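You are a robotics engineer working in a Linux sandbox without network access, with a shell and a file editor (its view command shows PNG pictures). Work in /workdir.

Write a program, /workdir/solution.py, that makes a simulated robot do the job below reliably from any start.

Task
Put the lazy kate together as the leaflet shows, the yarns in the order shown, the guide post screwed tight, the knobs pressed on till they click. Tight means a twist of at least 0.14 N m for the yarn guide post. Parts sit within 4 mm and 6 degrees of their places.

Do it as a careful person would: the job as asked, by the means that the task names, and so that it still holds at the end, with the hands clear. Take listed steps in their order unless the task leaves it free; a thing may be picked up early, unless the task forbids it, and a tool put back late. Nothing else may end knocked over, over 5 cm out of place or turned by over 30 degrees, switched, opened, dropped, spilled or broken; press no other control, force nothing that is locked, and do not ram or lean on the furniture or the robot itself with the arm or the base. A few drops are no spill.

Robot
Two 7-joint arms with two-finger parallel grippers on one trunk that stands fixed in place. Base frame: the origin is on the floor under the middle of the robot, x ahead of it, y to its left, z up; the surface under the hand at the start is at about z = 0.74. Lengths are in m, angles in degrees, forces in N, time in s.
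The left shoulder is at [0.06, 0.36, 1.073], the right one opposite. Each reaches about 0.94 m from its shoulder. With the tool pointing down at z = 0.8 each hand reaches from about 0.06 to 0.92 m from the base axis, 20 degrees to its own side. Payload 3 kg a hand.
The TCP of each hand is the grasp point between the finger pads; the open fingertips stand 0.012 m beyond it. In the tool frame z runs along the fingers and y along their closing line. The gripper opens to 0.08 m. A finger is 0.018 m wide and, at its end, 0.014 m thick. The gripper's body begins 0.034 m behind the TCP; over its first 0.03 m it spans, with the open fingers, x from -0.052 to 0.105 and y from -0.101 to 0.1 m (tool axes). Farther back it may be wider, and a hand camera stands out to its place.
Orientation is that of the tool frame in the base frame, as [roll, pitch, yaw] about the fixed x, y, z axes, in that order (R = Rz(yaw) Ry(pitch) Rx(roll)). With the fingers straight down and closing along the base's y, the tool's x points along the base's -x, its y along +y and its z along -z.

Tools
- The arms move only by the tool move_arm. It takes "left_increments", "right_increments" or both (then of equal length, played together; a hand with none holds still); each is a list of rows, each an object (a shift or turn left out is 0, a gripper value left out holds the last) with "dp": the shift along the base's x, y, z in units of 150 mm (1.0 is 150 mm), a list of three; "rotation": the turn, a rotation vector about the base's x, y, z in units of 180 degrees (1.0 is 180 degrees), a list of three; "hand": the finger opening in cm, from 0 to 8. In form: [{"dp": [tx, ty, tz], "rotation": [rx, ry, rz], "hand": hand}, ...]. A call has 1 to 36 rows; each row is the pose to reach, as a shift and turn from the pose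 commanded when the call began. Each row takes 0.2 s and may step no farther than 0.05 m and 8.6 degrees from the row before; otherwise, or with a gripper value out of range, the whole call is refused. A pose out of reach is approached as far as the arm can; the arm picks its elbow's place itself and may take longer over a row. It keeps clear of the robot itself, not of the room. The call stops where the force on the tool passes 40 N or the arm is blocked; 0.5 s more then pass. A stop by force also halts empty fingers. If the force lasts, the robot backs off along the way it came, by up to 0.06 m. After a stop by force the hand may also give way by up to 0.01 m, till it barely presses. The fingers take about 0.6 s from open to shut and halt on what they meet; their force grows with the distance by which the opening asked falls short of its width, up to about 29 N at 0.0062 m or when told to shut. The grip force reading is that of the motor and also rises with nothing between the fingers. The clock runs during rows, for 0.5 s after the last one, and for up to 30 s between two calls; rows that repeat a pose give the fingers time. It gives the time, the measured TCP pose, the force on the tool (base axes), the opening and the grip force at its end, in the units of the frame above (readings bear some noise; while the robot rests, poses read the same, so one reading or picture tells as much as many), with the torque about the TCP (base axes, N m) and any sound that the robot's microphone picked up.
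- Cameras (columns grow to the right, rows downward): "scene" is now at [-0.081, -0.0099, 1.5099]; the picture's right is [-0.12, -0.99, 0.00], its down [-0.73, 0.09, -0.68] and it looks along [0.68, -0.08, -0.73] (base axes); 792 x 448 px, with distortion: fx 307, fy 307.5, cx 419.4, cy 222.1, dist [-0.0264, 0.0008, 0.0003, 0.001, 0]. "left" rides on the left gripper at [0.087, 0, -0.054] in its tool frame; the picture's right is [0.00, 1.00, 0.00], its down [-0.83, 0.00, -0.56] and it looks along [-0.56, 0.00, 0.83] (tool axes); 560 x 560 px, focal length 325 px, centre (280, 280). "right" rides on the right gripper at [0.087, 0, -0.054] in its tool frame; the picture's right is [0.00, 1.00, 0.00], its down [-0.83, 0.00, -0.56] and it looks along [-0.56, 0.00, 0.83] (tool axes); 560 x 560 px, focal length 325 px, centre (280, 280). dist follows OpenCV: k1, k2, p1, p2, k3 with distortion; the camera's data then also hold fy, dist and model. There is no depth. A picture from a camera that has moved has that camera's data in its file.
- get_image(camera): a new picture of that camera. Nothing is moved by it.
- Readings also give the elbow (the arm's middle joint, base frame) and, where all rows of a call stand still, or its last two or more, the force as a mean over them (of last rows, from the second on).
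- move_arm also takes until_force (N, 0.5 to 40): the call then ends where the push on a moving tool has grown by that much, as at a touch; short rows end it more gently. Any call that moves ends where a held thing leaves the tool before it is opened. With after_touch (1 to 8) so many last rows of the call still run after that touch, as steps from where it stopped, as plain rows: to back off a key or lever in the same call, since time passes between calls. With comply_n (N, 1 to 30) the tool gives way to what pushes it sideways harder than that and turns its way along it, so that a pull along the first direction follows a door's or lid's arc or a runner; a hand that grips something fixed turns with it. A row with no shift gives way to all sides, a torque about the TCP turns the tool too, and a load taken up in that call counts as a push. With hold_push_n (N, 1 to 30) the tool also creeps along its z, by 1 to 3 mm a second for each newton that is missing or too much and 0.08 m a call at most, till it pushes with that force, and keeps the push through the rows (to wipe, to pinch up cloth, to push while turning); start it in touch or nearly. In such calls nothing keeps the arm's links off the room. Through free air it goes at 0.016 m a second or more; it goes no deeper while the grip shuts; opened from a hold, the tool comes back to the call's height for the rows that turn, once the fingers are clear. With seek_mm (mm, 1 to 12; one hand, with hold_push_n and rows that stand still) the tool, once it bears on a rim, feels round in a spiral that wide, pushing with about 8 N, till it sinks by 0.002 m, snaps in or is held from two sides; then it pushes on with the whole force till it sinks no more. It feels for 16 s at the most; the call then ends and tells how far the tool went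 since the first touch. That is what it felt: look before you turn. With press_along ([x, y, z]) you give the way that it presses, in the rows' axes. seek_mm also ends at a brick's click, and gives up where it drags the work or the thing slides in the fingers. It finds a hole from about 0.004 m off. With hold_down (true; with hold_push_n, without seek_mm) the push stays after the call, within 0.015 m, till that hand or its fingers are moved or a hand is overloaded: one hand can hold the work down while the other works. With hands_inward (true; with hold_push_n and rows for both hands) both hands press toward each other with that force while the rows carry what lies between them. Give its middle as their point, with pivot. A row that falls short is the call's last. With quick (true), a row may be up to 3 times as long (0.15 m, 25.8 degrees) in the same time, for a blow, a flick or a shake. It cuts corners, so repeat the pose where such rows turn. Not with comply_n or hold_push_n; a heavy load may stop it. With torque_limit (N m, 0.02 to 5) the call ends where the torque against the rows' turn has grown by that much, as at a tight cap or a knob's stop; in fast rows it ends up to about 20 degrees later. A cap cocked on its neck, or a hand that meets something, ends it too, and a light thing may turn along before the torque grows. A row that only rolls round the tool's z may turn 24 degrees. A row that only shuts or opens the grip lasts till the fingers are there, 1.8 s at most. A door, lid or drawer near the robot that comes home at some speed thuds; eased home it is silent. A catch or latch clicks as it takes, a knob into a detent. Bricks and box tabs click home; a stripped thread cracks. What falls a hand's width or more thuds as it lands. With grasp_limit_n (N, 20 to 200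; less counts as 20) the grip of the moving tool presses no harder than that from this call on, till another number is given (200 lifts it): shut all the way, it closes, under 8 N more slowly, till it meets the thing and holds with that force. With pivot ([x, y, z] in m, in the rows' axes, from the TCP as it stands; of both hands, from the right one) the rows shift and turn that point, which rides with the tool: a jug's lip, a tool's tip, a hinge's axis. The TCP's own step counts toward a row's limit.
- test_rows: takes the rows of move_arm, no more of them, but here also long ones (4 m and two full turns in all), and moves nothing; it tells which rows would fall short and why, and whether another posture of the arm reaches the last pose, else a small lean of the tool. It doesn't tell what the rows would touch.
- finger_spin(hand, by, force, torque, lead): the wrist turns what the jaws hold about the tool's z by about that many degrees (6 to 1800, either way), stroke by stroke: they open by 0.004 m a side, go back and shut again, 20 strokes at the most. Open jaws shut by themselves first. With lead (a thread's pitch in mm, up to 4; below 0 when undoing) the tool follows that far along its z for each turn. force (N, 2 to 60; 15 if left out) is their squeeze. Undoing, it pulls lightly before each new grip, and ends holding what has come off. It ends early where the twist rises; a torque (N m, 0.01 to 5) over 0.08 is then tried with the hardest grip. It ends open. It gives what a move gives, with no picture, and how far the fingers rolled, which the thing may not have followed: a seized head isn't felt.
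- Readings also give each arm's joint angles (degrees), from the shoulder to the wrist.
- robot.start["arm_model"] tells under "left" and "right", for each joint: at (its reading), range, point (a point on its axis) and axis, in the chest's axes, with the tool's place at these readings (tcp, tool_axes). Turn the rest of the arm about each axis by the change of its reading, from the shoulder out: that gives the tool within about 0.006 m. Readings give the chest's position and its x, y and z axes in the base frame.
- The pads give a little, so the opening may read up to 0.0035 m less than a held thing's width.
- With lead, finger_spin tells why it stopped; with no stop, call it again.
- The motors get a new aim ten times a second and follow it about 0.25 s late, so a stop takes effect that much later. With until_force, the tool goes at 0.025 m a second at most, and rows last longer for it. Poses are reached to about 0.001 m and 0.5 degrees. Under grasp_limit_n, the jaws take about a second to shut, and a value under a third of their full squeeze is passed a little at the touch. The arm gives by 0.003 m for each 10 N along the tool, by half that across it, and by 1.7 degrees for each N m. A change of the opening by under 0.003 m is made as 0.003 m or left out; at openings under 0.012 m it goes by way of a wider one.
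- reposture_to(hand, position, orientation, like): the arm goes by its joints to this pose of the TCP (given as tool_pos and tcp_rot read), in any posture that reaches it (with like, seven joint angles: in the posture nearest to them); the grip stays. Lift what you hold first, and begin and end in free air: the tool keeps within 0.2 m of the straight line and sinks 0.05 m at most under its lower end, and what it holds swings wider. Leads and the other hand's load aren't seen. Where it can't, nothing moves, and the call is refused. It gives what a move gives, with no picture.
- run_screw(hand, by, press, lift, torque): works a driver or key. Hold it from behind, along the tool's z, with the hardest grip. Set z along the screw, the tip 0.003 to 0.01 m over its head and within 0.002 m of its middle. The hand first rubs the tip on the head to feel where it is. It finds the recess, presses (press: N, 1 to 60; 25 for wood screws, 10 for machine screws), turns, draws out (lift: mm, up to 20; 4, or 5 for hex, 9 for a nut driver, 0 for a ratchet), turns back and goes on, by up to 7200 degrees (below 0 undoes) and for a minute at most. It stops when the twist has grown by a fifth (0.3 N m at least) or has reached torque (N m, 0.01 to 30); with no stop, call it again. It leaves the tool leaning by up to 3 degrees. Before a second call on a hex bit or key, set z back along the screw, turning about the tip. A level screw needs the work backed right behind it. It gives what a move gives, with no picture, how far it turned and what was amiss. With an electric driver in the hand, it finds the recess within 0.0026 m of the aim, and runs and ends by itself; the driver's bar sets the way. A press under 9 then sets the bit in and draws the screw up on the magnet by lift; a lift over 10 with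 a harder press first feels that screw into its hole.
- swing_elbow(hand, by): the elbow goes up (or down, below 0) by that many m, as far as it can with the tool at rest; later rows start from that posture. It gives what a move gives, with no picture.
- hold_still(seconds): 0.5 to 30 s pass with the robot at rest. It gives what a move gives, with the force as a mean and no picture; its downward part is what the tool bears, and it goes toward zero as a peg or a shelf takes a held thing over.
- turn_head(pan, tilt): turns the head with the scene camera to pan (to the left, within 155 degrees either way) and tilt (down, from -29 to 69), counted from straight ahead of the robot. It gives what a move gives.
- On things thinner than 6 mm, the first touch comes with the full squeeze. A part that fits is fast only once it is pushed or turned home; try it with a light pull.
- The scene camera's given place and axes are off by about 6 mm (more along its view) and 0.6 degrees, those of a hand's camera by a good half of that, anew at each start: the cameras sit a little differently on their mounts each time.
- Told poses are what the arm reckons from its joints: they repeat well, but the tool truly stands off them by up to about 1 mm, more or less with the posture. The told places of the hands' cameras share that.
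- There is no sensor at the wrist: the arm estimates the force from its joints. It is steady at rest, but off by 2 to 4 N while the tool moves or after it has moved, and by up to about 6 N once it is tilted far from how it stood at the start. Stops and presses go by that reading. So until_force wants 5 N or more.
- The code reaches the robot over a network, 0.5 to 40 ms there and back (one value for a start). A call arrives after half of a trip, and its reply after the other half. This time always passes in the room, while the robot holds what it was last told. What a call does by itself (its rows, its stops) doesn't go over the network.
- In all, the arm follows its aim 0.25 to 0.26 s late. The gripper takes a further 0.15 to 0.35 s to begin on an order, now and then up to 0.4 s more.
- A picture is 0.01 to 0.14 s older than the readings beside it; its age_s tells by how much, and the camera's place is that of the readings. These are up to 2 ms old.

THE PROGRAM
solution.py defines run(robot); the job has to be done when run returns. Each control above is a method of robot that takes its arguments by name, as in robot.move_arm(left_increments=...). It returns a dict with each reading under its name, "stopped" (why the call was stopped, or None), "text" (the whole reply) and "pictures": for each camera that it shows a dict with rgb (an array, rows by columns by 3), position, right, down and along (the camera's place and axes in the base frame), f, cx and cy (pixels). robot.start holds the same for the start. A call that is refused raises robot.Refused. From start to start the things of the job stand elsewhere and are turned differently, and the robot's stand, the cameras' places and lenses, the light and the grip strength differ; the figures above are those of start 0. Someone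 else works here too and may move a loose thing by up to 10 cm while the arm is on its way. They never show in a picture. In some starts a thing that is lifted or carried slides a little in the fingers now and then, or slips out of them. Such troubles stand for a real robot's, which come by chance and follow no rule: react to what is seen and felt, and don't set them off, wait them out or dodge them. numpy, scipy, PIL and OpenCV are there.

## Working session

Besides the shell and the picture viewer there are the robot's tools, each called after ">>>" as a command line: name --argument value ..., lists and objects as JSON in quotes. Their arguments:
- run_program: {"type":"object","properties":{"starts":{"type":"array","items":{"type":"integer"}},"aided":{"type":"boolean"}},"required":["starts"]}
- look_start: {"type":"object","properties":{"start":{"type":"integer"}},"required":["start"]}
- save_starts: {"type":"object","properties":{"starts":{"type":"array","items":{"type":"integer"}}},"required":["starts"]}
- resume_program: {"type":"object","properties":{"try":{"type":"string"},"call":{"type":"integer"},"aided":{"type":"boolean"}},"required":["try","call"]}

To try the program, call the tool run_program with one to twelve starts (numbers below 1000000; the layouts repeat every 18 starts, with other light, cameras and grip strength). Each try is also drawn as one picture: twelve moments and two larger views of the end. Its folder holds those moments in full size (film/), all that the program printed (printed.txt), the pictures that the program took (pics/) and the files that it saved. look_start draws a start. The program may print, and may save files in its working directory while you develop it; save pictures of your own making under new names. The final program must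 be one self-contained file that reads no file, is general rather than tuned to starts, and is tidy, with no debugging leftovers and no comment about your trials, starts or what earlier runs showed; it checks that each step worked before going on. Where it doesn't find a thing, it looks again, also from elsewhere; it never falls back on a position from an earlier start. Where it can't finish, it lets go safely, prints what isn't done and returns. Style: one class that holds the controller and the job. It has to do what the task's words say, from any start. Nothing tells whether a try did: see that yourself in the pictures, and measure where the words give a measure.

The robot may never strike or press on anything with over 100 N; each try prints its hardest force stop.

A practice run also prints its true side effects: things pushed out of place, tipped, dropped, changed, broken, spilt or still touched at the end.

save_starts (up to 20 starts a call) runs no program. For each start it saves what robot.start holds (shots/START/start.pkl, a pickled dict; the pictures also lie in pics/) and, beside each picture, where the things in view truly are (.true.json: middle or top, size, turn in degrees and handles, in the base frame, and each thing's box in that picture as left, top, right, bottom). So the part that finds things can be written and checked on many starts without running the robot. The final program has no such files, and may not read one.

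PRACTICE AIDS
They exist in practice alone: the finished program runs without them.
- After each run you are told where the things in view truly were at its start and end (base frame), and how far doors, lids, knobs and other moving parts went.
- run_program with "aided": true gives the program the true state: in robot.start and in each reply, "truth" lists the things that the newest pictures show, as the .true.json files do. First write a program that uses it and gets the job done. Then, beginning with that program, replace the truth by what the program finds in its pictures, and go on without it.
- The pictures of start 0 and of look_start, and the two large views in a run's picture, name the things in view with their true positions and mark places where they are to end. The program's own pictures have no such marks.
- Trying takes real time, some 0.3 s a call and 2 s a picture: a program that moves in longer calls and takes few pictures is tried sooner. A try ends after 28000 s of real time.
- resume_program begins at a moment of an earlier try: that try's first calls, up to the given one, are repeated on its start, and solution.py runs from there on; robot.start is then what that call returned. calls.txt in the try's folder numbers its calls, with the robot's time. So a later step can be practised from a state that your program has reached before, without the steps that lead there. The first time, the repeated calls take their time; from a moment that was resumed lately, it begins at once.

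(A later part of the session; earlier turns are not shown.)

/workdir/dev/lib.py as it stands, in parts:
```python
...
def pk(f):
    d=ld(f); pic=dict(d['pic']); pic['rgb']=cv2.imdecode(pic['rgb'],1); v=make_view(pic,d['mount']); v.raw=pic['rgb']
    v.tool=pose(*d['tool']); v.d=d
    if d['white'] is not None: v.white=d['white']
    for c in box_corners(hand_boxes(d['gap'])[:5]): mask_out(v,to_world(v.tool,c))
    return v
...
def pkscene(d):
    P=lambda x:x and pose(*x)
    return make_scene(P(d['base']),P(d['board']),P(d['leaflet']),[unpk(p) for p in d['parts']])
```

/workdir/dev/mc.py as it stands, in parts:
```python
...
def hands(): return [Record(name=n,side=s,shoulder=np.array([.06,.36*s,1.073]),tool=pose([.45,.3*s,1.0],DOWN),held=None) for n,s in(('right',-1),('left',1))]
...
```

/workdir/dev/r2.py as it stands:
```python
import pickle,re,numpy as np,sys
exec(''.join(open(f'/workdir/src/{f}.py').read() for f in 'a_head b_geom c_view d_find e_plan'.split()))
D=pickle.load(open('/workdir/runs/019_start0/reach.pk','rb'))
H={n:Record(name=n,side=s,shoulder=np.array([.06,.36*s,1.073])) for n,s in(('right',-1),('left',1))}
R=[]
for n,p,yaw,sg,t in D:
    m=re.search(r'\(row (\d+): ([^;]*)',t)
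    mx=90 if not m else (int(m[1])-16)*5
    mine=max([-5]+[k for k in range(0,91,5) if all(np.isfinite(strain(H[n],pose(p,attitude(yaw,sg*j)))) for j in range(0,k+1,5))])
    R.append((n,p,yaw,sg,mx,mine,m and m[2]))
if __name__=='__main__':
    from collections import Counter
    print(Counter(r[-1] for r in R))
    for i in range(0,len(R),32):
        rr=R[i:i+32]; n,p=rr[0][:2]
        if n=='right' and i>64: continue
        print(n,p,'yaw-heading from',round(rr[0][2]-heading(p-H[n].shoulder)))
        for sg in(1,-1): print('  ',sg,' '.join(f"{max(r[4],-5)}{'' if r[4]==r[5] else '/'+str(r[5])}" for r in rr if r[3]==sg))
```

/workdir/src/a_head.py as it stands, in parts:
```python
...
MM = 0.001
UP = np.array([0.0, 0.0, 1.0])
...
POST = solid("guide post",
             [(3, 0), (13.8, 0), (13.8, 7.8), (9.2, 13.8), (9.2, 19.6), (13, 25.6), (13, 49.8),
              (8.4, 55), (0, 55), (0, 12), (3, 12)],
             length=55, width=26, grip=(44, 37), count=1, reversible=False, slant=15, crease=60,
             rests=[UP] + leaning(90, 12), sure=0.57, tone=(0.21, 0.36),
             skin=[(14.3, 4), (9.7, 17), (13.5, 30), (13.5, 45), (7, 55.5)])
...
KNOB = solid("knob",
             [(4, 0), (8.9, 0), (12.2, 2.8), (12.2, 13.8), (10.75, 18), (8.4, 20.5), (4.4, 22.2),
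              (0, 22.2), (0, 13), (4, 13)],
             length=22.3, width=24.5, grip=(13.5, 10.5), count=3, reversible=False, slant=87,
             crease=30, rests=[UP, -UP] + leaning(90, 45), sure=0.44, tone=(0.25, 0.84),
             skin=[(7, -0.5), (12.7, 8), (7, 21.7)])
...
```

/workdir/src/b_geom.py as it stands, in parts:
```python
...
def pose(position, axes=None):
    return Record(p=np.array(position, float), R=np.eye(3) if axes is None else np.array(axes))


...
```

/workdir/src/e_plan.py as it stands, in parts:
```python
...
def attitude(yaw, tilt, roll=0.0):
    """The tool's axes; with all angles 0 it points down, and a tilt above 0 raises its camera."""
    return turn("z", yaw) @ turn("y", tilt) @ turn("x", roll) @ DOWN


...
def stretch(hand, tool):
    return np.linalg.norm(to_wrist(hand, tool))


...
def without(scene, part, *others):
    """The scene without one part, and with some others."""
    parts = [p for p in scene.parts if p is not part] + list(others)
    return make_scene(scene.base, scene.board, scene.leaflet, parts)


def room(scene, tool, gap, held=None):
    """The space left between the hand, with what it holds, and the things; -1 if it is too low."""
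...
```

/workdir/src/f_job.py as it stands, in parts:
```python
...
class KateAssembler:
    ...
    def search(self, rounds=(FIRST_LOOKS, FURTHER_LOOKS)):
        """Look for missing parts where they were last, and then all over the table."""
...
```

>>> run_program --starts '[0,1,3,5,7,9,11,13,15,17]' --aided true

```text
start 0: the program ran to its end; ended at 1071 s after 656 calls; force stops 0; side effects: none; picture: runs/020_start0/film.png
truly, at the start (base frame, m): steel spindle middle [0.785, 0.195, 0.814], turned -90.0 degrees; cork brake pad middle [0.547, 0.089, 0.752], turned -137.0 degrees; red yarn bobbin middle [0.571, -0.241, 0.788], turned 52.0 degrees; steel spindle middle [0.785, 0.25, 0.814], turned -90.0 degrees; cork brake pad middle [0.86, 0.357, 0.75], turned -106.0 degrees; white yarn bobbin middle [0.846, -0.372, 0.788], turned 47.0 degrees; steel spindle middle [0.785, 0.305, 0.814], turned -90.0 degrees; cork brake pad middle [0.853, 0.258, 0.752], turned 64.0 degrees; blue yarn bobbin middle [0.849, -0.28, 0.788], turned 111.0 degrees; end knob middle [0.685, 0.196, 0.759], turned 93.0 degrees; end knob middle [0.553, 0.147, 0.759], turned -41.0 degrees; end knob middle [0.753, 0.37, 0.759], turned -6.0 degrees; yarn guide post middle [0.641, -0.378, 0.761], turned 161.0 degrees; kate base middle [0.675, -0.02, 0.77], turned -90.0 degrees; grey work board middle [0.695, -0.02, 0.757], turned -90.0 degrees
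truly, at the end (base frame, m): steel spindle middle [0.697, -0.115, 0.819], turned -119.0 degrees; cork brake pad middle [0.697, -0.116, 0.782], turned -170.0 degrees; red yarn bobbin middle [0.696, 0.074, 0.827], turned 8.0 degrees; white yarn bobbin middle [0.697, -0.021, 0.827], turned 33.0 degrees; cork brake pad middle [0.697, -0.02, 0.782], turned 47.0 degrees; blue yarn bobbin middle [0.697, -0.116, 0.827], turned 81.0 degrees; end knob middle [0.697, -0.115, 0.883], turned 93.0 degrees; end knob middle [0.697, -0.021, 0.883], turned 150.0 degrees; end knob middle [0.696, 0.075, 0.883], turned -4.0 degrees; yarn guide post middle [0.627, -0.02, 0.816], turned 94.0 degrees
                                                                                                                                                                                                                                                                                                                                                                                                                                                                                                                                                                                                                                                                                                                                                                                                                                                                                                                                                                                                                                                                                                                                                                                                                                                                                                                                                                                                                                                                                                                                                                                                                                                                                                                                                                            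                                                                                                                                                                                                                                                                                                                                                                                                                                                                                                                                                      
114:the guide post has slipped out of the fingers; 466:the cork pad has slipped out of the fingers; 646:the bobbin has slipped out of the fingers; 826:the knob has slipped out of the fingers; 1071:The lazy kate is assembled.
clock 1071.3 pics 142 real 1514

start 1: the program ran to its end; ended at 1066 s after 651 calls; force stops 0; side effects: none; picture: runs/020_start1/film.png
truly, at the start (base frame, m): steel spindle middle [0.735, 0.195, 0.814], turned -90.0 degrees; cork brake pad middle [0.487, 0.149, 0.751], turned 168.0 degrees; red yarn bobbin middle [0.734, -0.26, 0.788], turned 135.0 degrees; steel spindle middle [0.735, 0.25, 0.814], turned -90.0 degrees; cork brake pad middle [0.795, 0.251, 0.752], turned 45.0 degrees; white yarn bobbin middle [0.753, -0.402, 0.788], turned -14.0 degrees; steel spindle middle [0.735, 0.305, 0.814], turned -90.0 degrees; cork brake pad middle [0.485, 0.227, 0.751], turned -137.0 degrees; blue yarn bobbin middle [0.5, -0.26, 0.788], turned -155.0 degrees; end knob middle [0.745, 0.345, 0.759], turned 60.0 degrees; end knob middle [0.519, 0.391, 0.755], turned 98.0 degrees; end knob middle [0.546, 0.186, 0.759], turned -160.0 degrees; yarn guide post middle [0.589, -0.403, 0.761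], turned 120.0 degrees; kate base middle [0.625, -0.02, 0.77], turned -90.0 degrees; grey work board middle [0.645, -0.02, 0.757], turned -90.0 degrees
truly, at the end (base frame, m): cork brake pad middle [0.646, -0.115, 0.782], turned -148.0 degrees; red yarn bobbin middle [0.646, 0.075, 0.827], turned 135.0 degrees; cork brake pad middle [0.646, 0.075, 0.782], turned 45.0 degrees; white yarn bobbin middle [0.647, -0.021, 0.827], turned -29.0 degrees; steel spindle middle [0.646, 0.075, 0.819], turned -150.0 degrees; cork brake pad middle [0.646, -0.02, 0.782], turned -155.0 degrees; blue yarn bobbin middle [0.646, -0.115, 0.827], turned -153.0 degrees; end knob middle [0.811, 0.032, 0.756], turned 129.0 degrees; end knob middle [0.519, 0.392, 0.755], turned 98.0 degrees; end knob middle [0.546, 0.186, 0.759], turned -160.0 degrees; yarn guide post middle [0.577, -0.02, 0.816], turned -89.0 degrees
                                                                                                                                                                                                                                                                                                                                                                                                                                                                                                                                                                                                                                                                                                                                                                                                                                                                                                                                                                                                                                                                                                                                                                                                                                                                                                                                                                                                                                                                                                                                          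                                                                                                                                                                                                                                                                                                                                                                                                                                                                                                                                                                                                                                                                                                
104:the guide post has slipped out of the fingers; 472:the cork pad has slipped out of the fingers; 676:the bobbin has slipped out of the fingers; 853:the knob has slipped out of the fingers; 865:the right knob can't be got at; 1061:Giving up: too many setbacks; 1066:Not done: right knob, middle knob, left knob
clock 1065.7 pics 158 real 1352

start 3: the program ran to its end; ended at 1110 s after 660 calls; force stops 0; side effects: none; picture: runs/020_start3/film.png
truly, at the start (base frame, m): steel spindle middle [0.735, 0.045, 0.814], turned -90.0 degrees; cork brake pad middle [0.65, 0.035, 0.752], turned -90.0 degrees; red yarn bobbin middle [0.751, -0.436, 0.788], turned -16.0 degrees; steel spindle middle [0.735, 0.1, 0.814], turned -90.0 degrees; cork brake pad middle [0.502, -0.02, 0.752], turned 106.0 degrees; white yarn bobbin middle [0.627, -0.478, 0.788], turned 75.0 degrees; steel spindle middle [0.735, 0.155, 0.814], turned -90.0 degrees; cork brake pad middle [0.807, 0.166, 0.751], turned -3.0 degrees; blue yarn bobbin middle [0.504, -0.364, 0.788], turned -154.0 degrees; end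 knob middle [0.554, 0.014, 0.759], turned 91.0 degrees; end knob middle [0.677, 0.214, 0.759], turned -7.0 degrees; end knob middle [0.63, 0.228, 0.759], turned 23.0 degrees; yarn guide post middle [0.6, -0.556, 0.761], turned 36.0 degrees; kate base middle [0.625, -0.17, 0.77], turned -90.0 degrees; grey work board middle [0.645, -0.17, 0.757], turned -90.0 degrees
truly, at the end (base frame, m): steel spindle middle [0.647, -0.266, 0.819], turned -82.0 degrees; cork brake pad middle [0.647, -0.171, 0.782], turned -90.0 degrees; red yarn bobbin middle [0.646, -0.075, 0.827], turned -2.0 degrees; steel spindle middle [0.647, -0.171, 0.819], turned -151.0 degrees; cork brake pad middle [0.647, -0.266, 0.782], turned 105.0 degrees; white yarn bobbin middle [0.646, -0.17, 0.827], turned 151.0 degrees; steel spindle middle [0.647, -0.075, 0.819], turned -88.0 degrees; cork brake pad middle [0.647, -0.076, 0.782], turned -29.0 degrees; blue yarn bobbin middle [0.647, -0.265, 0.827], turned -93.0 degrees; end knob middle [0.623, -0.207, 0.791], turned -177.0 degrees; end knob middle [0.677, 0.214, 0.759], turned -7.0 degrees; end knob middle [0.63, 0.228, 0.759], turned 23.0 degrees; yarn guide post middle [0.577, -0.17, 0.816], turned 89.0 degrees
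                                                                                                                                                                                                                                                                                                                                                                                                                                                                                                                                                                                                                                                                                                                                                                                                                                                                                                                                                                                                                                                                                                                                                                                                                                                                                                                                                                                                                                                                                                                                                                                                                                                                                                                                                                                                                                                                                                                                                                                                                                                                                                                                                                                                                                          
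113:the guide post has slipped out of the fingers; 530:the cork pad has slipped out of the fingers; 716:the bobbin has slipped out of the fingers; 954:the knob has slipped out of the fingers; 977:the right knob can't be got at; 1106:Giving up: too many setbacks; 1110:Not done: right knob, middle knob, left knob
clock 1110.3 pics 161 real 1518

start 5: the program ran to its end; ended at 1066 s after 639 calls; force stops 0; side effects: none; picture: runs/020_start5/film.png
truly, at the start (base frame, m): steel spindle middle [0.735, 0.095, 0.814], turned -90.0 degrees; cork brake pad middle [0.776, 0.263, 0.752], turned 144.0 degrees; red yarn bobbin middle [0.603, -0.332, 0.788], turned -64.0 degrees; steel spindle middle [0.735, 0.15, 0.814], turned -90.0 degrees; cork brake pad middle [0.485, -0.065, 0.751], turned 14.0 degrees; white yarn bobbin middle [0.814, -0.492, 0.786], turned -59.0 degrees; steel spindle middle [0.735, 0.205, 0.814], turned -90.0 degrees; cork brake pad middle [0.793, 0.123, 0.752], turned 114.0 degrees; blue yarn bobbin middle [0.634, -0.535, 0.785], turned 54.0 degrees; end knob middle [0.492, -0.178, 0.759], turned -169.0 degrees; end knob middle [0.656, 0.247, 0.759], turned 13.0 degrees; end knob middle [0.581, 0.173, 0.759], turned -61.0 degrees; yarn guide post middle [0.502, -0.432, 0.761], turned -128.0 degrees; kate base middle [0.625, -0.12, 0.77], turned -90.0 degrees; grey work board middle [0.645, -0.12, 0.757], turned -90.0 degrees; lazy kate leaflet middle [0.931, -0.148, 0.873], turned -87.0 degrees
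truly, at the end (base frame, m): steel spindle middle [0.646, -0.215, 0.819], turned -91.0 degrees; cork brake pad middle [0.647, -0.025, 0.782], turned 146.0 degrees; red yarn bobbin middle [0.646, -0.024, 0.827], turned -5.0 degrees; steel spindle middle [0.646, -0.12, 0.82], turned -92.0 degrees; cork brake pad middle [0.646, -0.215, 0.782], turned 11.0 degrees; white yarn bobbin middle [0.646, -0.121, 0.827], turned -4.0 degrees; steel spindle middle [0.647, -0.025, 0.819], turned -91.0 degrees; cork brake pad middle [0.647, -0.12, 0.782], turned 129.0 degrees; blue yarn bobbin middle [0.647, -0.215, 0.827], turned -7.0 degrees; end knob middle [0.606, -0.19, 0.789], turned -170.0 degrees; end knob middle [0.656, 0.247, 0.759], turned 13.0 degrees; end knob middle [0.581, 0.173, 0.759], turned -61.0 degrees; yarn guide post middle [0.577, -0.12, 0.816], turned 89.0 degrees
                                                                                                                                                                                                                                                                                                                                                                                                                                                                                                                                                                                                                                                                                                                                                                                                                                                                                                                                                                                                                                                                                                                                                                                                                                                                                                                                                                                                                                                                                                                                                                    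                                                                                                                                                                                                                                                                                                                                                                                                                                                                                                                                                                                                                              
100:the guide post has slipped out of the fingers; 502:the cork pad has slipped out of the fingers; 725:the bobbin has slipped out of the fingers; 736:the bobbin isn't where it was seen; 981:the knob has slipped out of the fingers; 988:the right knob can't be got at; 1059:Giving up: too many setbacks; 1066:Not done: right knob, middle knob, left knob
clock 1065.9 pics 151 real 1387

start 7: the program ran to its end; ended at 1258 s after 798 calls; force stops 0; side effects: none; picture: runs/020_start7/film.png
truly, at the start (base frame, m): steel spindle middle [0.785, 0.145, 0.814], turned -90.0 degrees; cork brake pad middle [0.846, 0.283, 0.752], turned -99.0 degrees; red yarn bobbin middle [0.783, -0.332, 0.788], turned 7.0 degrees; steel spindle middle [0.785, 0.2, 0.814], turned -90.0 degrees; cork brake pad middle [0.545, 0.042, 0.752], turned 165.0 degrees; white yarn bobbin middle [0.678, -0.422, 0.788], turned 80.0 degrees; steel spindle middle [0.785, 0.255, 0.814], turned -90.0 degrees; cork brake pad middle [0.585, 0.128, 0.752], turned 19.0 degrees; blue yarn bobbin middle [0.847, -0.414, 0.788], turned -139.0 degrees; end knob middle [0.561, -0.084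, 0.759], turned -69.0 degrees; end knob middle [0.662, 0.16, 0.759], turned -90.0 degrees; end knob middle [0.641, 0.107, 0.759], turned -80.0 degrees; yarn guide post middle [0.564, -0.424, 0.761], turned -28.0 degrees; kate base middle [0.675, -0.07, 0.77], turned -90.0 degrees; grey work board middle [0.695, -0.07, 0.757], turned -90.0 degrees
truly, at the end (base frame, m): steel spindle middle [0.697, -0.165, 0.819], turned -73.0 degrees; red yarn bobbin middle [0.697, 0.024, 0.827], turned 37.0 degrees; cork brake pad middle [0.697, -0.166, 0.782], turned 155.0 degrees; white yarn bobbin middle [0.696, -0.07, 0.827], turned 95.0 degrees; steel spindle middle [0.697, 0.024, 0.819], turned -146.0 degrees; cork brake pad middle [0.697, -0.07, 0.782], turned 5.0 degrees; blue yarn bobbin middle [0.696, -0.166, 0.827], turned -129.0 degrees; end knob middle [0.697, -0.07, 0.883], turned -109.0 degrees; end knob middle [0.697, -0.165, 0.883], turned -76.0 degrees; end knob middle [0.781, 0.028, 0.76], turned 104.0 degrees; yarn guide post middle [0.627, -0.071, 0.816], turned -93.0 degrees
                                                                                                                                                                                                                                                                                                                                                                                                                                                                                                                                                                                                                                                                                                                                                                                                                                                                                                                                                                                                                                                                                                                                                                                                                                                                                                                                         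                                                                                                                                                                                                                                                                                                                                                                                                                                                                                                                                                                                                                                                                                                                                                                                                                                                                           
99:the guide post has slipped out of the fingers; 423:the spindle has slipped out of the fingers; 493:the cork pad has slipped out of the fingers; 680:the bobbin has slipped out of the fingers; 857:the knob has slipped out of the fingers; 1058:the left knob can't be got at; 1253:Giving up: too many setbacks; 1258:Not done: left knob
clock 1257.9 pics 188 real 1666

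start 9: the program ran to its end; ended at 1091 s after 668 calls; force stops 0; side effects: none; picture: runs/020_start9/film.png
truly, at the start (base frame, m): steel spindle middle [0.685, 0.195, 0.814], turned -90.0 degrees; cork brake pad middle [0.503, 0.244, 0.752], turned -47.0 degrees; red yarn bobbin middle [0.459, -0.112, 0.788], turned 176.0 degrees; steel spindle middle [0.685, 0.25, 0.814], turned -90.0 degrees; cork brake pad middle [0.748, 0.209, 0.752], turned -166.0 degrees; white yarn bobbin middle [0.451, -0.216, 0.788], turned 72.0 degrees; steel spindle middle [0.685, 0.305, 0.814], turned -90.0 degrees; cork brake pad middle [0.641, 0.345, 0.752], turned -113.0 degrees; blue yarn bobbin middle [0.722, -0.258, 0.788], turned 32.0 degrees; end knob middle [0.453, 0.402, 0.752], turned 1.0 degrees; end knob middle [0.419, 0.021, 0.752], turned -92.0 degrees; end knob middle [0.454, 0.155, 0.759], turned 123.0 degrees; yarn guide post middle [0.516, -0.323, 0.761], turned -51.0 degrees; kate base middle [0.575, -0.02, 0.77], turned -90.0 degrees; grey work board middle [0.595, -0.02, 0.757], turned -90.0 degrees
truly, at the end (base frame, m): red yarn bobbin middle [0.597, 0.074, 0.827], turned 176.0 degrees; cork brake pad middle [0.597, -0.115, 0.782], turned 102.0 degrees; white yarn bobbin middle [0.597, -0.021, 0.827], turned 46.0 degrees; blue yarn bobbin middle [0.597, -0.114, 0.827], turned 33.0 degrees; end knob middle [0.597, -0.021, 0.883], turned 63.0 degrees; end knob middle [0.597, -0.115, 0.883], turned -82.0 degrees; end knob middle [0.597, 0.075, 0.883], turned 123.0 degrees; yarn guide post middle [0.527, -0.02, 0.816], turned 91.0 degrees
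                                                                                                                                                                                                                                                                                                                                                                                                                                                                                                                                                                                                                                                                                                                                                                                                                                                                                                                                                                                                                                                                                                                                                                                                                                                                                                                                                                                                                                                                                                                                                                                                                                                                                                                                                                                                                                                                                                                                                                                                                                                                                                                                                                                                                                                                                                                                                                                     
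102:the bobbin has slipped out of the fingers; 490:the cork pad has slipped out of the fingers; 884:the knob has slipped out of the fingers; 1091:The lazy kate is assembled.
clock 1090.7 pics 148 real 1491

start 11: the program ran to its end; ended at 367 s after 270 calls; force stops 2, the hardest at 85 N; side effects: none; picture: runs/020_start11/film.png
truly, at the start (base frame, m): steel spindle middle [0.685, 0.095, 0.814], turned -90.0 degrees; cork brake pad middle [0.462, 0.103, 0.752], turned 93.0 degrees; red yarn bobbin middle [0.423, -0.274, 0.785], turned -168.0 degrees; steel spindle middle [0.685, 0.15, 0.814], turned -90.0 degrees; cork brake pad middle [0.613, 0.256, 0.752], turned -127.0 degrees; white yarn bobbin middle [0.455, -0.099, 0.788], turned -174.0 degrees; steel spindle middle [0.685, 0.205, 0.814], turned -90.0 degrees; cork brake pad middle [0.731, 0.276, 0.752], turned 110.0 degrees; blue yarn bobbin middle [0.463, -0.385, 0.788], turned 49.0 degrees; end knob middle [0.747, 0.144, 0.759], turned -35.0 degrees; end knob middle [0.549, 0.165, 0.759], turned 123.0 degrees; end knob middle [0.449, 0.011, 0.759], turned -80.0 degrees; yarn guide post middle [0.463, -0.464, 0.761], turned 29.0 degrees; kate base middle [0.575, -0.12, 0.77], turned -90.0 degrees; grey work board middle [0.595, -0.12, 0.757], turned -90.0 degrees; lazy kate leaflet middle [0.888, -0.12, 0.873], turned -92.0 degrees
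truly, at the end (base frame, m): steel spindle middle [0.685, 0.095, 0.814], turned -90.0 degrees; cork brake pad middle [0.462, 0.103, 0.752], turned 93.0 degrees; red yarn bobbin middle [0.459, -0.467, 0.788], turned -109.0 degrees; steel spindle middle [0.685, 0.15, 0.814], turned -90.0 degrees; cork brake pad middle [0.613, 0.256, 0.752], turned -127.0 degrees; white yarn bobbin middle [0.455, -0.099, 0.788], turned -174.0 degrees; steel spindle middle [0.685, 0.205, 0.814], turned -90.0 degrees; cork brake pad middle [0.731, 0.276, 0.752], turned 110.0 degrees; blue yarn bobbin middle [0.55, -0.293, 0.791], turned 60.0 degrees; end knob middle [0.747, 0.144, 0.759], turned -35.0 degrees; end knob middle [0.549, 0.165, 0.759], turned 123.0 degrees; end knob middle [0.449, 0.011, 0.759], turned -80.0 degrees; yarn guide post middle [0.485, -0.274, 0.761], turned 165.0 degrees
                                                                                                                                                                                                                                                                                                                                                                                                                                                                                                                                                                                                                                                                                                                                                                                                                                                                                                                                                                                                                                                                                                                                                                                                                                                                                                                                                                                                                                                                                                                                                                  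                                                                                                                                                                                                                                                                                                                                                                                                                                                                                                                                                                                                                  
109:the guide post has slipped out of the fingers; 116:the right arm didn't get there: stopped in row 5 (right hand); 156:the right arm didn't get there: stopped in row 8 (right hand); 168:the bobbin isn't where it was seen; 336:the guide post can't be got at; 364:Giving up: too many setbacks; 367:Not done: guide post, right spindle, middle spindle, left spindle, rig
clock 366.7 pics 78 real 472

start 13: the program ran to its end; ended at 1076 s after 654 calls; force stops 0; side effects: none; picture: runs/020_start13/film.png
truly, at the start (base frame, m): steel spindle middle [0.685, 0.145, 0.814], turned -90.0 degrees; cork brake pad middle [0.742, 0.229, 0.752], turned 156.0 degrees; red yarn bobbin middle [0.658, -0.403, 0.788], turned 61.0 degrees; steel spindle middle [0.685, 0.2, 0.814], turned -90.0 degrees; cork brake pad middle [0.533, 0.261, 0.752], turned 88.0 degrees; white yarn bobbin middle [0.531, -0.334, 0.788], turned 64.0 degrees; steel spindle middle [0.685, 0.255, 0.814], turned -90.0 degrees; cork brake pad middle [0.614, 0.238, 0.752], turned 149.0 degrees; blue yarn bobbin middle [0.748, -0.409, 0.788], turned 145.0 degrees; end knob middle [0.46, 0.009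, 0.759], turned -13.0 degrees; end knob middle [0.427, 0.06, 0.755], turned 22.0 degrees; end knob middle [0.683, 0.311, 0.759], turned -97.0 degrees; yarn guide post middle [0.51, -0.397, 0.761], turned -105.0 degrees; kate base middle [0.575, -0.07, 0.77], turned -90.0 degrees; grey work board middle [0.595, -0.07, 0.757], turned -90.0 degrees; lazy kate leaflet middle [0.891, -0.043, 0.873], turned -90.0 degrees
truly, at the end (base frame, m): steel spindle middle [0.596, -0.165, 0.819], turned -90.0 degrees; red yarn bobbin middle [0.597, 0.024, 0.827], turned 60.0 degrees; white yarn bobbin middle [0.597, -0.071, 0.827], turned 53.0 degrees; cork brake pad middle [0.596, -0.165, 0.782], turned 0.0 degrees; blue yarn bobbin middle [0.596, -0.166, 0.827], turned 144.0 degrees; end knob middle [0.596, -0.07, 0.883], turned -81.0 degrees; end knob middle [0.596, -0.165, 0.883], turned -37.0 degrees; end knob middle [0.597, 0.025, 0.883], turned -98.0 degrees; yarn guide post middle [0.526, -0.07, 0.816], turned 88.0 degrees
                                                                                                                                                                                                                                                                                                                                                                                                                                                                                                                                                                                                                                                                                                                                                                                                                                                                                                                                                                                                                                                                                                                                                                                                                                                                                                                                                                                                           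                                                                                                                                                                                                                                                                                                                                                                                                                                                                                                                                                                                                                                                                                                                                                                                                                                                                                                                                                                          
109:the bobbin has slipped out of the fingers; 494:the cork pad has slipped out of the fingers; 862:the knob has slipped out of the fingers; 1076:The lazy kate is assembled.
clock 1076.2 pics 144 real 1511

start 15: the program ran to its end; ended at 1538 s after 1047 calls; force stops 0; side effects: none; picture: runs/020_start15/film.png
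truly, at the start (base frame, m): steel spindle middle [0.785, 0.195, 0.814], turned -90.0 degrees; cork brake pad middle [0.555, 0.058, 0.752], turned 89.0 degrees; red yarn bobbin middle [0.555, -0.268, 0.788], turned 99.0 degrees; steel spindle middle [0.785, 0.25, 0.814], turned -90.0 degrees; cork brake pad middle [0.69, 0.307, 0.752], turned -153.0 degrees; white yarn bobbin middle [0.553, -0.151, 0.788], turned 104.0 degrees; steel spindle middle [0.785, 0.305, 0.814], turned -90.0 degrees; cork brake pad middle [0.569, 0.206, 0.752], turned -177.0 degrees; blue yarn bobbin middle [0.776, -0.346, 0.788], turned 160.0 degrees; end knob middle [0.696, 0.392, 0.755], turned 131.0 degrees; end knob middle [0.643, 0.225, 0.759], turned 109.0 degrees; end knob middle [0.77, 0.36, 0.759], turned 157.0 degrees; yarn guide post middle [0.645, -0.385, 0.761], turned -159.0 degrees; kate base middle [0.675, -0.02, 0.77], turned -90.0 degrees; grey work board middle [0.695, -0.02, 0.757], turned -90.0 degrees
truly, at the end (base frame, m): steel spindle middle [0.696, -0.115, 0.819], turned -149.0 degrees; cork brake pad middle [0.696, -0.115, 0.782], turned 105.0 degrees; red yarn bobbin middle [0.698, 0.074, 0.827], turned 54.0 degrees; white yarn bobbin middle [0.697, -0.021, 0.827], turned 90.0 degrees; blue yarn bobbin middle [0.697, -0.115, 0.827], turned 22.0 degrees; end knob middle [0.696, -0.115, 0.883], turned 40.0 degrees; end knob middle [0.944, -0.152, 0.752], turned 86.0 degrees; end knob middle [0.697, -0.02, 0.883], turned 156.0 degrees; yarn guide post middle [0.626, -0.02, 0.816], turned 91.0 degrees
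                                                                                                                                                                                                                                                                                                                                                                                                                                                                                                                                                                                                                                                                                                                                                                                                                                                                                                                                                                                                                                                                                                                                                                                                                                                                                                                                                                                                                                                                                                                                                                                                                                                                                                                                                                                                                                                                                                                                                                                                                                                                                       
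96:the guide post has slipped out of the fingers; 488:the cork pad has slipped out of the fingers; 672:the bobbin has slipped out of the fingers; 928:the knob has slipped out of the fingers; 1237:the left knob can't be got at; 1251:the knob isn't where it was seen; 1322:no left knob is found; 1342:the knob isn't where it was seen; 1500:no left knob is found; 1512:the knob isn't where it was seen; 1535:Giving up: too many setbacks; 1538:Not done: left knob
clock 1537.7 pics 251 real 2021

start 17: the program ran to its end; ended at 246 s after 193 calls; force stops 0; side effects: none; picture: runs/020_start17/film.png
truly, at the start (base frame, m): steel spindle middle [0.685, 0.095, 0.814], turned -90.0 degrees; cork brake pad middle [0.458, -0.131, 0.752], turned -74.0 degrees; red yarn bobbin middle [0.641, -0.463, 0.788], turned -141.0 degrees; steel spindle middle [0.685, 0.15, 0.814], turned -90.0 degrees; cork brake pad middle [0.729, 0.214, 0.752], turned 2.0 degrees; white yarn bobbin middle [0.559, -0.448, 0.788], turned 87.0 degrees; steel spindle middle [0.685, 0.205, 0.814], turned -90.0 degrees; cork brake pad middle [0.467, 0.076, 0.752], turned -109.0 degrees; blue yarn bobbin middle [0.568, -0.335, 0.788], turned 27.0 degrees; end knob middle [0.589, 0.094, 0.759], turned -2.0 degrees; end knob middle [0.734, 0.269, 0.759], turned -82.0 degrees; end knob middle [0.627, 0.266, 0.759], turned 112.0 degrees; yarn guide post middle [0.511, -0.517, 0.761], turned -20.0 degrees; kate base middle [0.575, -0.12, 0.77], turned -90.0 degrees; grey work board middle [0.595, -0.12, 0.757], turned -90.0 degrees; lazy kate leaflet middle [0.884, -0.155, 0.873], turned -91.0 degrees
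truly, at the end (base frame, m): steel spindle middle [0.685, 0.095, 0.814], turned -90.0 degrees; cork brake pad middle [0.46, -0.303, 0.752], turned -92.0 degrees; red yarn bobbin middle [0.641, -0.463, 0.788], turned -141.0 degrees; steel spindle middle [0.685, 0.15, 0.814], turned -90.0 degrees; cork brake pad middle [0.729, 0.214, 0.752], turned 2.0 degrees; white yarn bobbin middle [0.559, -0.448, 0.788], turned 87.0 degrees; steel spindle middle [0.685, 0.205, 0.814], turned -90.0 degrees; cork brake pad middle [0.467, 0.076, 0.752], turned -109.0 degrees; blue yarn bobbin middle [0.568, -0.335, 0.788], turned 27.0 degrees; end knob middle [0.589, 0.094, 0.759], turned -2.0 degrees; end knob middle [0.734, 0.269, 0.759], turned -82.0 degrees; end knob middle [0.627, 0.266, 0.759], turned 112.0 degrees; yarn guide post middle [0.491, -0.104, 0.761], turned 9.0 degrees
                                                                                                                                                                                                                                                                                                                                                                                                                                                                                                                                                                                                                                                                                                                                                                                                                                                                                                                                                                                                                                                                                                                                                                                                                                                                                                                                                                                                                                                                                                                                                                       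                                                                                                                                                                                                                                                                                                                                                                                                                                                                                                                                                                                                                                                                                                                                                                                           
117:the guide post has slipped out of the fingers; 180:the guide post can't be got at; 239:Giving up: too many setbacks; 246:Not done: guide post, right spindle, middle spindle, left spindle, rig
clock 245.6 pics 55 real 318
```

```bash
cd /workdir; grep -v "^ *$" runs/020_start11/printed.txt | sed -n '/CHAOS/,$p' | grep -v "  base\|exam\|lower:" | sed 's/yNone //; s/, /,/g; s/stopped in row//' | cut -c1-190 | uniq | head -36; grep -n "" runs/020_start11/calls.txt | awk -F'[ :]' '1' | sed -n '78,92p' | cut -c1-150
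```

```text
[102|23] CHAOS drop guide post [0.5,-0.292,0.91]
[107|23] LOST guide post [0.5,-0.292,0.91] gap 0.0
Setback: the guide post has slipped out of the fingers
[112|23]   TRUTH moved yarn guide post [0.485,-0.274,0.761] T 91 yaw 165.0
[112|24]   spot guide post [0.4811,-0.2839,0.763] ax[0.26,0.97,0.03] s0.72/0.77 err[-1.3,-0.3,2.3] T91
[116|24]    ! [' 5 (right hand): the force on the tool passed its limit at 85 N (the readings are from after the'] [0.487,-0.2812,0.8414] F [1.4,-1.0,0.5] gap 0.08
Setback: the right arm didn't get there:  5 (right hand): the force on the tool passed its limit at 85 N (the readings are from after the stop); the commanded pose is now the measured one
[121|26]   refit 2 guide post [0.4815,-0.2838,0.7617] ax[0.27,0.96,-0.0] s0.34/0.74 err[-0.9,-0.1,0.7] T91 lead 0.18
[130|28]   refit 2 bobbin [0.4225,-0.2736,0.784] ax[-0.22,0.0,0.98] s0.58/0.79 err[-0.5,-0.6,-1.0] T13 lead 1.50
[130|28]   yarn 0
[141|29] PICKED bobbin right gap 0.0556
[147|30]   held s0.49 [-0.7,0.7,32.8] d [-0.8,0.7,-0.3] slant 0.8 (was 0.0) roll 0.1 err[-1.0,-0.2,-0.4] T0 TRUE[-1.3,0.0,32.4] T0
[152|30]    ! [' 15 (right hand): the force on the tool changed by as much as was asked; the commanded pose now '] [0.4581,-0.4687,0.8203] F [1.3,-1.3,-0.4] gap 0.0556
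[154|30] SET DOWN bobbin [0.4572,-0.4677,0.788] ax[0.0,0.0,1.0] s0.00/0.00 y0 err[-0.8,-1.7,-29.0] T0
[156|30]    ! [' 8 (right hand): the force on the tool passed its limit at 79 N (the readings are from after the'] [0.4878,-0.2787,0.8409] F [-0.3,0.5,3.3] gap 0.0796
Setback: the right arm didn't get there:  8 (right hand): the force on the tool passed its limit at 79 N (the readings are from after the stop); the commanded pose is now the measured one
[157|30]   TRUTH moved red yarn bobbin [0.458,-0.467,0.788] T 0 yaw -109.0
[161|31]   TRUTH moved blue yarn bobbin [0.528,-0.286,0.795] T 45 yaw 70.0
[161|32]   refit 2 guide post [0.4818,-0.2837,0.7612] ax[0.26,0.97,0.0] s0.47/0.57 err[-0.6,-0.1,0.2] T91 lead 0.28
[168|34]   refit 2 bobbin [0.4662,-0.3853,0.788] ax[0.0,0.0,1.0] s0.07/0.20 err[7.2,81.7,-0.0] T0 lead 1.07
Setback: the bobbin isn't where it was seen
[189|38]   spot bobbin [0.5247,-0.2592,0.8216] ax[0.04,0.25,0.97] s0.51/0.76 err[-4.3,26.8,26.6] T45
[197|40]   refit 2 guide post [0.4818,-0.2835,0.7613] ax[0.26,0.97,-0.0] s0.58/0.68 err[-0.7,0.2,0.3] T91 lead 0.36
[203|42]   refit 2 bobbin [0.5114,-0.2795,0.776] ax[0.24,0.97,0.0] s0.13/0.55 err[-17.6,6.5,-19.0] T45 lead 0.03
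Setback: the bobbin isn't where it was seen
[216|45]   spot bobbin [0.5249,-0.2714,0.7933] ax[-0.08,0.25,0.96] s0.49/0.95 err[-4.1,14.6,-1.7] T45
[225|47]   refit 2 guide post [0.4817,-0.2835,0.7613] ax[0.25,0.97,0.0] s0.55/0.66 err[-0.7,0.2,0.3] T91 lead 0.33
[230|49]   refit 2 bobbin [0.5097,-0.2822,0.7759] ax[0.3,0.95,0.0] s0.12/0.55 err[-19.3,3.8,-19.1] T45 lead 0.02
Setback: the bobbin isn't where it was seen
[249|53]   spot bobbin [0.5246,-0.2592,0.8215] ax[0.03,0.24,0.97] s0.51/0.78 err[-4.4,26.8,26.5] T45
[336|67]   TRUTH moved blue yarn bobbin [0.55,-0.293,0.791] T 62 yaw 60.0
[336|68]   refit 2 guide post [0.482,-0.2837,0.7612] ax[0.26,0.96,0.0] s0.62/0.71 err[-0.3,-0.1,0.2] T91 lead 0.43
Setback: the guide post can't be got at
[341|70]   refit 2 guide post [0.4818,-0.2835,0.7608] ax[0.26,0.97,-0.0] s0.56/0.75 err[-0.6,0.2,-0.2] T91 lead 0.33
Setback: the guide post can't be got at
[347|72]   refit 2 guide post [0.482,-0.2833,0.761] ax[0.26,0.96,0.0] s0.60/0.74 err[-0.3,0.3,0.0] T91 lead 0.41
78:78 95.8 s test_rows
79:79 100.3 s move_arm
80:80 102.3 s move_arm
81:81 103.9 s move_arm
82:82 105.5 s hold_still
83:83 106.6 s move_arm
84:84 107.7 s move_arm
85:85 109.1 s move_arm
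86:86 109.1 s test_rows
87:87 111.5 s move_arm
88:88 111.5 s get_image
89:89 113.9 s test_rows
90:90 115.5 s move_arm
91:91 115.6 s test_rows
92:92 116.6 s move_arm
```

```bash
cd /workdir && cat > dev/drops.py <<'E'
import sys,glob,re,numpy as np
for f in sorted(g for a in sys.argv[1:] for g in glob.glob(f'/workdir/runs/{a}_*/printed.txt')):
    L=open(f).read().split('\n'); b=[l for l in L if '] base [' in l]; b=np.array(eval(re.search(r'base (\[.*?\])',b[0])[1])); out=[]
    for i,l in enumerate(L):
        m=re.search(r'LOST (\D+) (\[.*?\])',l)
        if m:
            t=[re.search(r'(\[[^|]*?\]) T (\d+)',x) for x in L[i:i+8] if 'TRUTH moved' in x and m[1].split()[0] in x]
            r=lambda s:'%d,%d,%d'%tuple((np.array(eval(s))-b)*1000)
            out.append(f"{m[1].split()[-1][:4]} {r(m[2])}>"+(f"{r(t[0][1])} T{t[0][2]}" if t else '?'))
    if out: print(f.split('/')[3][:3]+'_'+f.split('start')[1].split('/')[0],'x%.2f'%b[0],' | '.join(out))
E
python3 dev/drops.py 010 013 017 020
```

```text
Traceback (most recent call last):
  File "/workdir/dev/drops.py", line 3, in <module>
    L=open(f).read().split('\n'); b=[l for l in L if '] base [' in l]; b=np.array(eval(re.search(r'base (\[.*?\])',b[0])[1])); out=[]
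                                                                                                                   ~^^^
IndexError: list index out of range
```

```bash
cd /workdir && python3 dev/drops.py 013 017 020; grep -n "force on the tool passed" -B3 -A3 runs/017_start125/printed.txt | cut -c1-230; grep "   ! " runs/020_start11/printed.txt | grep "passed its" | cut -c1-60; cat dev/show.py
```

```text
013_111 x0.62 bobb 3,-306,88>?
013_113 x0.62 spin 83,139,117>110,212,37 T0 | spin 9,-72,121>-31,-97,6 T90
013_114 x0.57 spin 95,192,112>110,268,34 T5
013_115 x0.68 bobb 2,-352,162>?
017_109 x0.62 post -35,-376,102>-35,-366,-16 T91 | pad 171,276,27>? | bobb 126,-369,216>125,-375,11 T0
017_114 x0.57 knob 90,50,156>97,73,-21 T0
017_115 x0.68 knob -66,-56,139>-189,-46,-24 T180
017_118 x0.57 post -124,-333,19>-134,-316,-22 T92
017_121 x0.57 bobb 87,-210,138>90,-213,10 T0
017_123 x0.67 knob 40,180,170>-17,186,-11 T90
017_125 x0.57 knob 56,220,158>79,213,-18 T90
020_0 x0.67 post -48,-53,92>-48,-50,39 T0 | pad -123,116,104>? | bobb 176,-253,181>? | knob -66,48,140>-80,48,-15 T90 | knob -6,28,143>-107,24,-15 T90 | knob 81,396,106>?
020_1 x0.62 post -45,-18,102>-15,-21,13 T92 | pad -140,174,160>-140,171,-27 T16 | bobb -111,-218,217>-111,-219,10 T0 | knob 81,77,180>188,56,-21 T107
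020_11 x0.57 post -70,-163,128>-85,-145,-20 T91
020_13 x0.58 bobb 58,-223,77>58,-224,13 T0 | pad 40,74,162>40,73,7 T0 | knob -98,46,141>-99,46,-15 T0 | knob -100,46,141>? | knob 105,382,123>?
020_15 x0.67 post -32,-323,104>-32,-323,-15 T91 | pad -121,80,121>? | bobb 9,-46,219>-11,12,28 T90 | knob 94,382,122>? | knob 48,-14,157>269,-130,-24 T87
020_17 x0.58 post -50,-25,129>-100,22,-14 T104
020_3 x0.62 post -31,-210,115>-24,-233,-10 T91 | pad -54,49,164>-53,49,10 T0 | bobb -84,-165,128>-147,-223,0 T97 | knob 9,-17,164>2,-37,19 T128
020_5 x0.62 post -112,-259,126>-112,-259,-17 T91 | pad -75,-175,245>-73,-175,-26 T0 | bobb -6,-283,195>-16,-208,-3 T90 | knob -19,-69,137>-17,-68,10 T0
020_7 x0.68 post -114,-342,98>-97,-348,-8 T91 | spin 64,200,149>73,228,41 T0 | pad -134,108,91>? | bobb 167,-347,226>? | knob -88,-43,147>-88,-43,-10 T0 | knob -11,-18,148>-71,-70,19 T0 | knob 47,101,147>102,95,-9 T90
020_9 x0.57 bobb -64,-181,105>-142,-181,-6 T97 | pad 99,70,158>100,68,-25 T0 | knob -105,-8,141>-172,-44,-26 T0 | knob -10,86,160>-63,73,11 T0 | knob -30,149,138>-28,148,11 T0
36-[156|33]   base [-0.4, -0.1, -0.1] 0.07 s0.66 n525
37-[156|33]   exam ('guide post [0.526, -0.1207, 0.8106] ax[-0.01, 0.0, 1.0] s0.52/0.62 yNone err[-1.1, -0.7, 0.6] T0', [0.0, -0.3, 4.9])
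38-[162|33]   lower: left [-0.4, 0.3, -0.5] F [-0.1, 2.1, 4.0] att [72.0, -0.0, -0.0] right el21
39:[198|33]    ! ['stopped: the force on the tool passed its limit at 40 N (the readings are from after the stop); the commanded ', 'fingers rolled: 540.0'] [0.5263, -0.1206, 0.8258] F [0.9, 0.1, 3.1] gap 0.0255
40-[268|33]    ! ['fingers rolled: 904.0', 'stopped: the twist at the wrist rose to the torque asked for'] [0.5262, -0.1199, 0.8233] F [-0.1, -0.5, 0.0] gap 0.0391
41-[271|33]   tightened True
42-[271|33]   post truth [([0.527, -0.12, 0.82], 106.0)]
[116|24]    ! ['stopped in row 5 (right hand): the force on 
[156|30]    ! ['stopped in row 8 (right hand): the force on 
exec(open('/workdir/dev/lib.py').read())
# show.py size run:pic[:x,y,z,half] ...
S=int(sys.argv[1]); ims=[]
for a in sys.argv[2:]:
    p=a.split(':'); v=pk(glob.glob(f'/workdir/runs/*{p[0]}')[-1]+f'/v{int(p[1]):03d}.pk'); im=v.raw
    if len(p)>2:
        q=list(map(float,p[2].split(','))); c=project(v,np.array(q[:3])); s=S/(2*q[3]); im=cv2.warpAffine(im,np.array([[s,0,S/2-s*c[0]],[0,s,S/2-s*c[1]]]),(S,S),flags=cv2.INTER_CUBIC)
    else: im=cv2.resize(im,(S,S),interpolation=cv2.INTER_AREA)
    ims.append(txt(im.copy(),':'.join(p[:2])))
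sheet(ims,max(1,1280//S))
```

```bash
cd /workdir && grep -v "^ *$" runs/020_start11/printed.txt | sed -n '1,/CHAOS/p' | grep "bobb\|post" | sed 's/yNone //; s/, /,/g' | cut -c1-140; python3 dev/show.py 420 020_start11:24 020_start11:25 020_start11:31
```

```text
[34|10]   spot bobbin [0.4612,-0.3849,0.7881] ax[0.0,0.01,1.0] s0.57/0.82 err[-1.8,0.1,0.1] T0
[34|10]   spot bobbin [0.4546,-0.0989,0.7873] ax[-0.0,-0.0,1.0] s0.63/0.93 err[-0.4,0.1,-0.7] T0
[34|10]   spot bobbin [0.4215,-0.2736,0.7839] ax[-0.22,0.01,0.97] s0.54/0.72 err[-1.5,0.4,-1.1] T13
[42|11]   spot guide post [0.4575,-0.4558,0.7612] ax[0.49,-0.87,0.02] s0.76/0.78 err[-0.5,-0.5,0.4] T91
[76|19]   TRUTH moved blue yarn bobbin [0.52,-0.322,0.788] T 0 yaw 50.0
[82|21]   refit 2 guide post [0.4579,-0.4558,0.7601] ax[0.48,-0.88,0.01] s0.60/0.85 err[-0.3,-0.6,-0.8] T91 lead 0.29
[95|23] PICKED guide post right gap 0.025
[102|23] CHAOS drop guide post [0.5,-0.292,0.91]
```

View /workdir/dev/o.png

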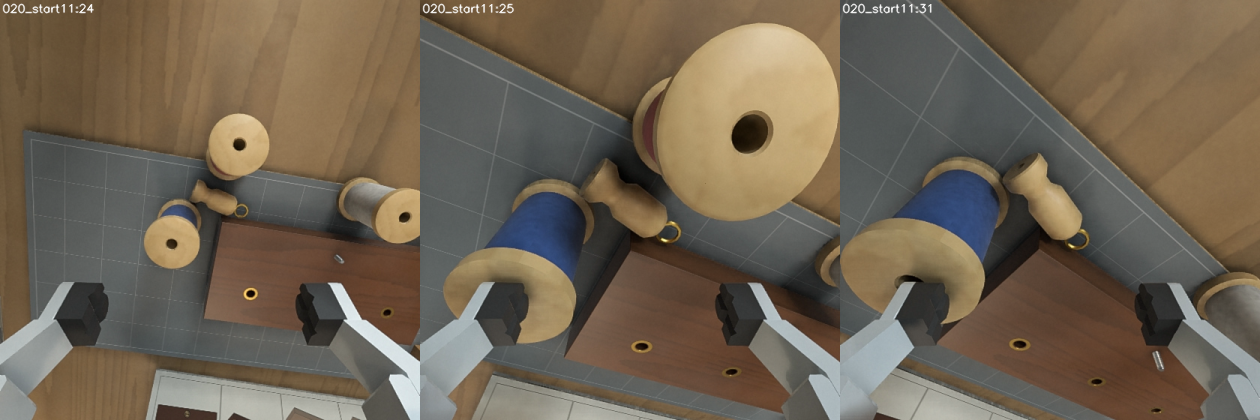

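```bash
cd /workdir; cat > dev/bf.py <<'E'
exec(open('/workdir/dev/mc.py').read().split("if __name__")[0])
exec("if 1:\n"+"\n".join(" "+l for l in open('/workdir/dev/r2.py').read().split("if __name__")[0].split('\n')[2:])+"\n import re") if 0 else None
def case(run):
    f=sorted(glob.glob(f'/workdir/runs/{run}/v*.pk'))[-1]; v=pk(f); sc=pkscene(v.d); return v,sc
if __name__=='__main__':
  for run,shape,near in [('020_start1',KNOB,(.811,.032)),('020_start7',KNOB,(.781,.028)),('020_start3',KNOB,(.623,-.207)),('020_start5',KNOB,(.606,-.19)),('020_start17',POST,(.49,-.10))]:
    v,sc=case(run); part=min([p for p in sc.parts if p.shape is shape],key=lambda p:np.linalg.norm(p.p[:2]-near)); print(run,part.p.round(3),part.R[:,2].round(2),'leaflet',sc.leaflet.p.round(3))
    sc=without(sc,part); H=hands(); out=[]
    for yaw,tilt,roll,dx,dz in product(range(0,360,10),range(-70,71,10),(0,-15,15,-30,30),(0,-6,6),(0,5)):
        A=attitude(yaw,tilt,roll); tool=pose(part.p+A@[dx*MM,0,-dz*MM]+2*MM*UP,A); st=min(stretch(h,tool) for h in H)
        if st>.722: continue
        r=room(sc,tool,shape.width+8*MM)
        if r>-.0015: out.append((abs(tilt)/30+abs(roll)/10+abs(dx)/4+dz/4+max(st-.705,0)*100+(r<0),yaw,tilt,roll,dx,dz,round(st,3),round(r*1000,1)))
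    print(len(out),[o[1:] for o in sorted(out)[:6]])
E
python3 dev/bf.py; python3 - <<'E'
exec(open('/workdir/dev/r2.py').read().split("if __name__")[0])
s=[(stretch(H[n],pose(p,attitude(yaw,sg*mx))),stretch(H[n],pose(p,attitude(yaw,sg*(mx+5))))) for n,p,yaw,sg,mx,mine,why in R if why and 'stretched' in why]
print(np.percentile(s,[0,10,50,90,100],axis=0).round(3).T)
E
```

```text
020_start1 [0.811 0.032 0.757] [-0.31  0.37  0.88] leaflet [ 0.895 -0.022  0.875]
5 [(350, -10, 0, 0, 5, np.float64(0.707), np.float64(0.1)), (0, -10, 0, 0, 5, np.float64(0.709), np.float64(1.1)), (10, -10, 0, 0, 5, np.float64(0.711), np.float64(0.7)), (0, -10, 0, -6, 5, np.float64(0.714), np.float64(-1.4)), (0, -10, 15, 0, 5, np.float64(0.719), np.float64(-1.2))]
020_start7 [0.78  0.027 0.761] [-0.98 -0.22  0.  ] leaflet [ 0.964 -0.088  0.876]
14 [(180, 0, 0, 0, 0, np.float64(0.713), np.float64(0.7)), (170, 0, 0, 0, 0, np.float64(0.713), np.float64(-1.0)), (190, 0, 0, 0, 0, np.float64(0.713), np.float64(-0.1)), (170, 0, 0, 0, 5, np.float64(0.712), np.float64(0.5)), (180, 0, 0, 0, 5, np.float64(0.712), np.float64(2.2)), (190, 0, 0, 0, 5, np.float64(0.712), np.float64(1.4))]
020_start3 [ 0.623 -0.206  0.79 ] [-0.98 -0.2   0.  ] leaflet [ 0.919 -0.209  0.874]
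0 []
020_start5 [ 0.604 -0.19   0.789] [0. 0. 1.] leaflet [ 0.909 -0.15   0.874]
0 []
020_start17 [ 0.492 -0.115  0.762] [-0.  1. -0.] leaflet [ 0.863 -0.156  0.875]
59 [(0, 0, 0, 0, 0, np.float64(0.421), np.float64(40.0)), (180, 0, 0, 0, 0, np.float64(0.421), np.float64(40.0)), (0, -10, 0, 0, 0, np.float64(0.397), np.float64(40.0)), (180, 10, 0, 0, 0, np.float64(0.397), np.float64(40.0)), (0, -20, 0, 0, 0, np.float64(0.378), np.float64(40.0)), (180, 20, 0, 0, 0, np.float64(0.378), np.float64(40.0))]
[[0.714 0.716 0.722 0.728 0.731]
 [0.724 0.729 0.736 0.746 0.75 ]]
```

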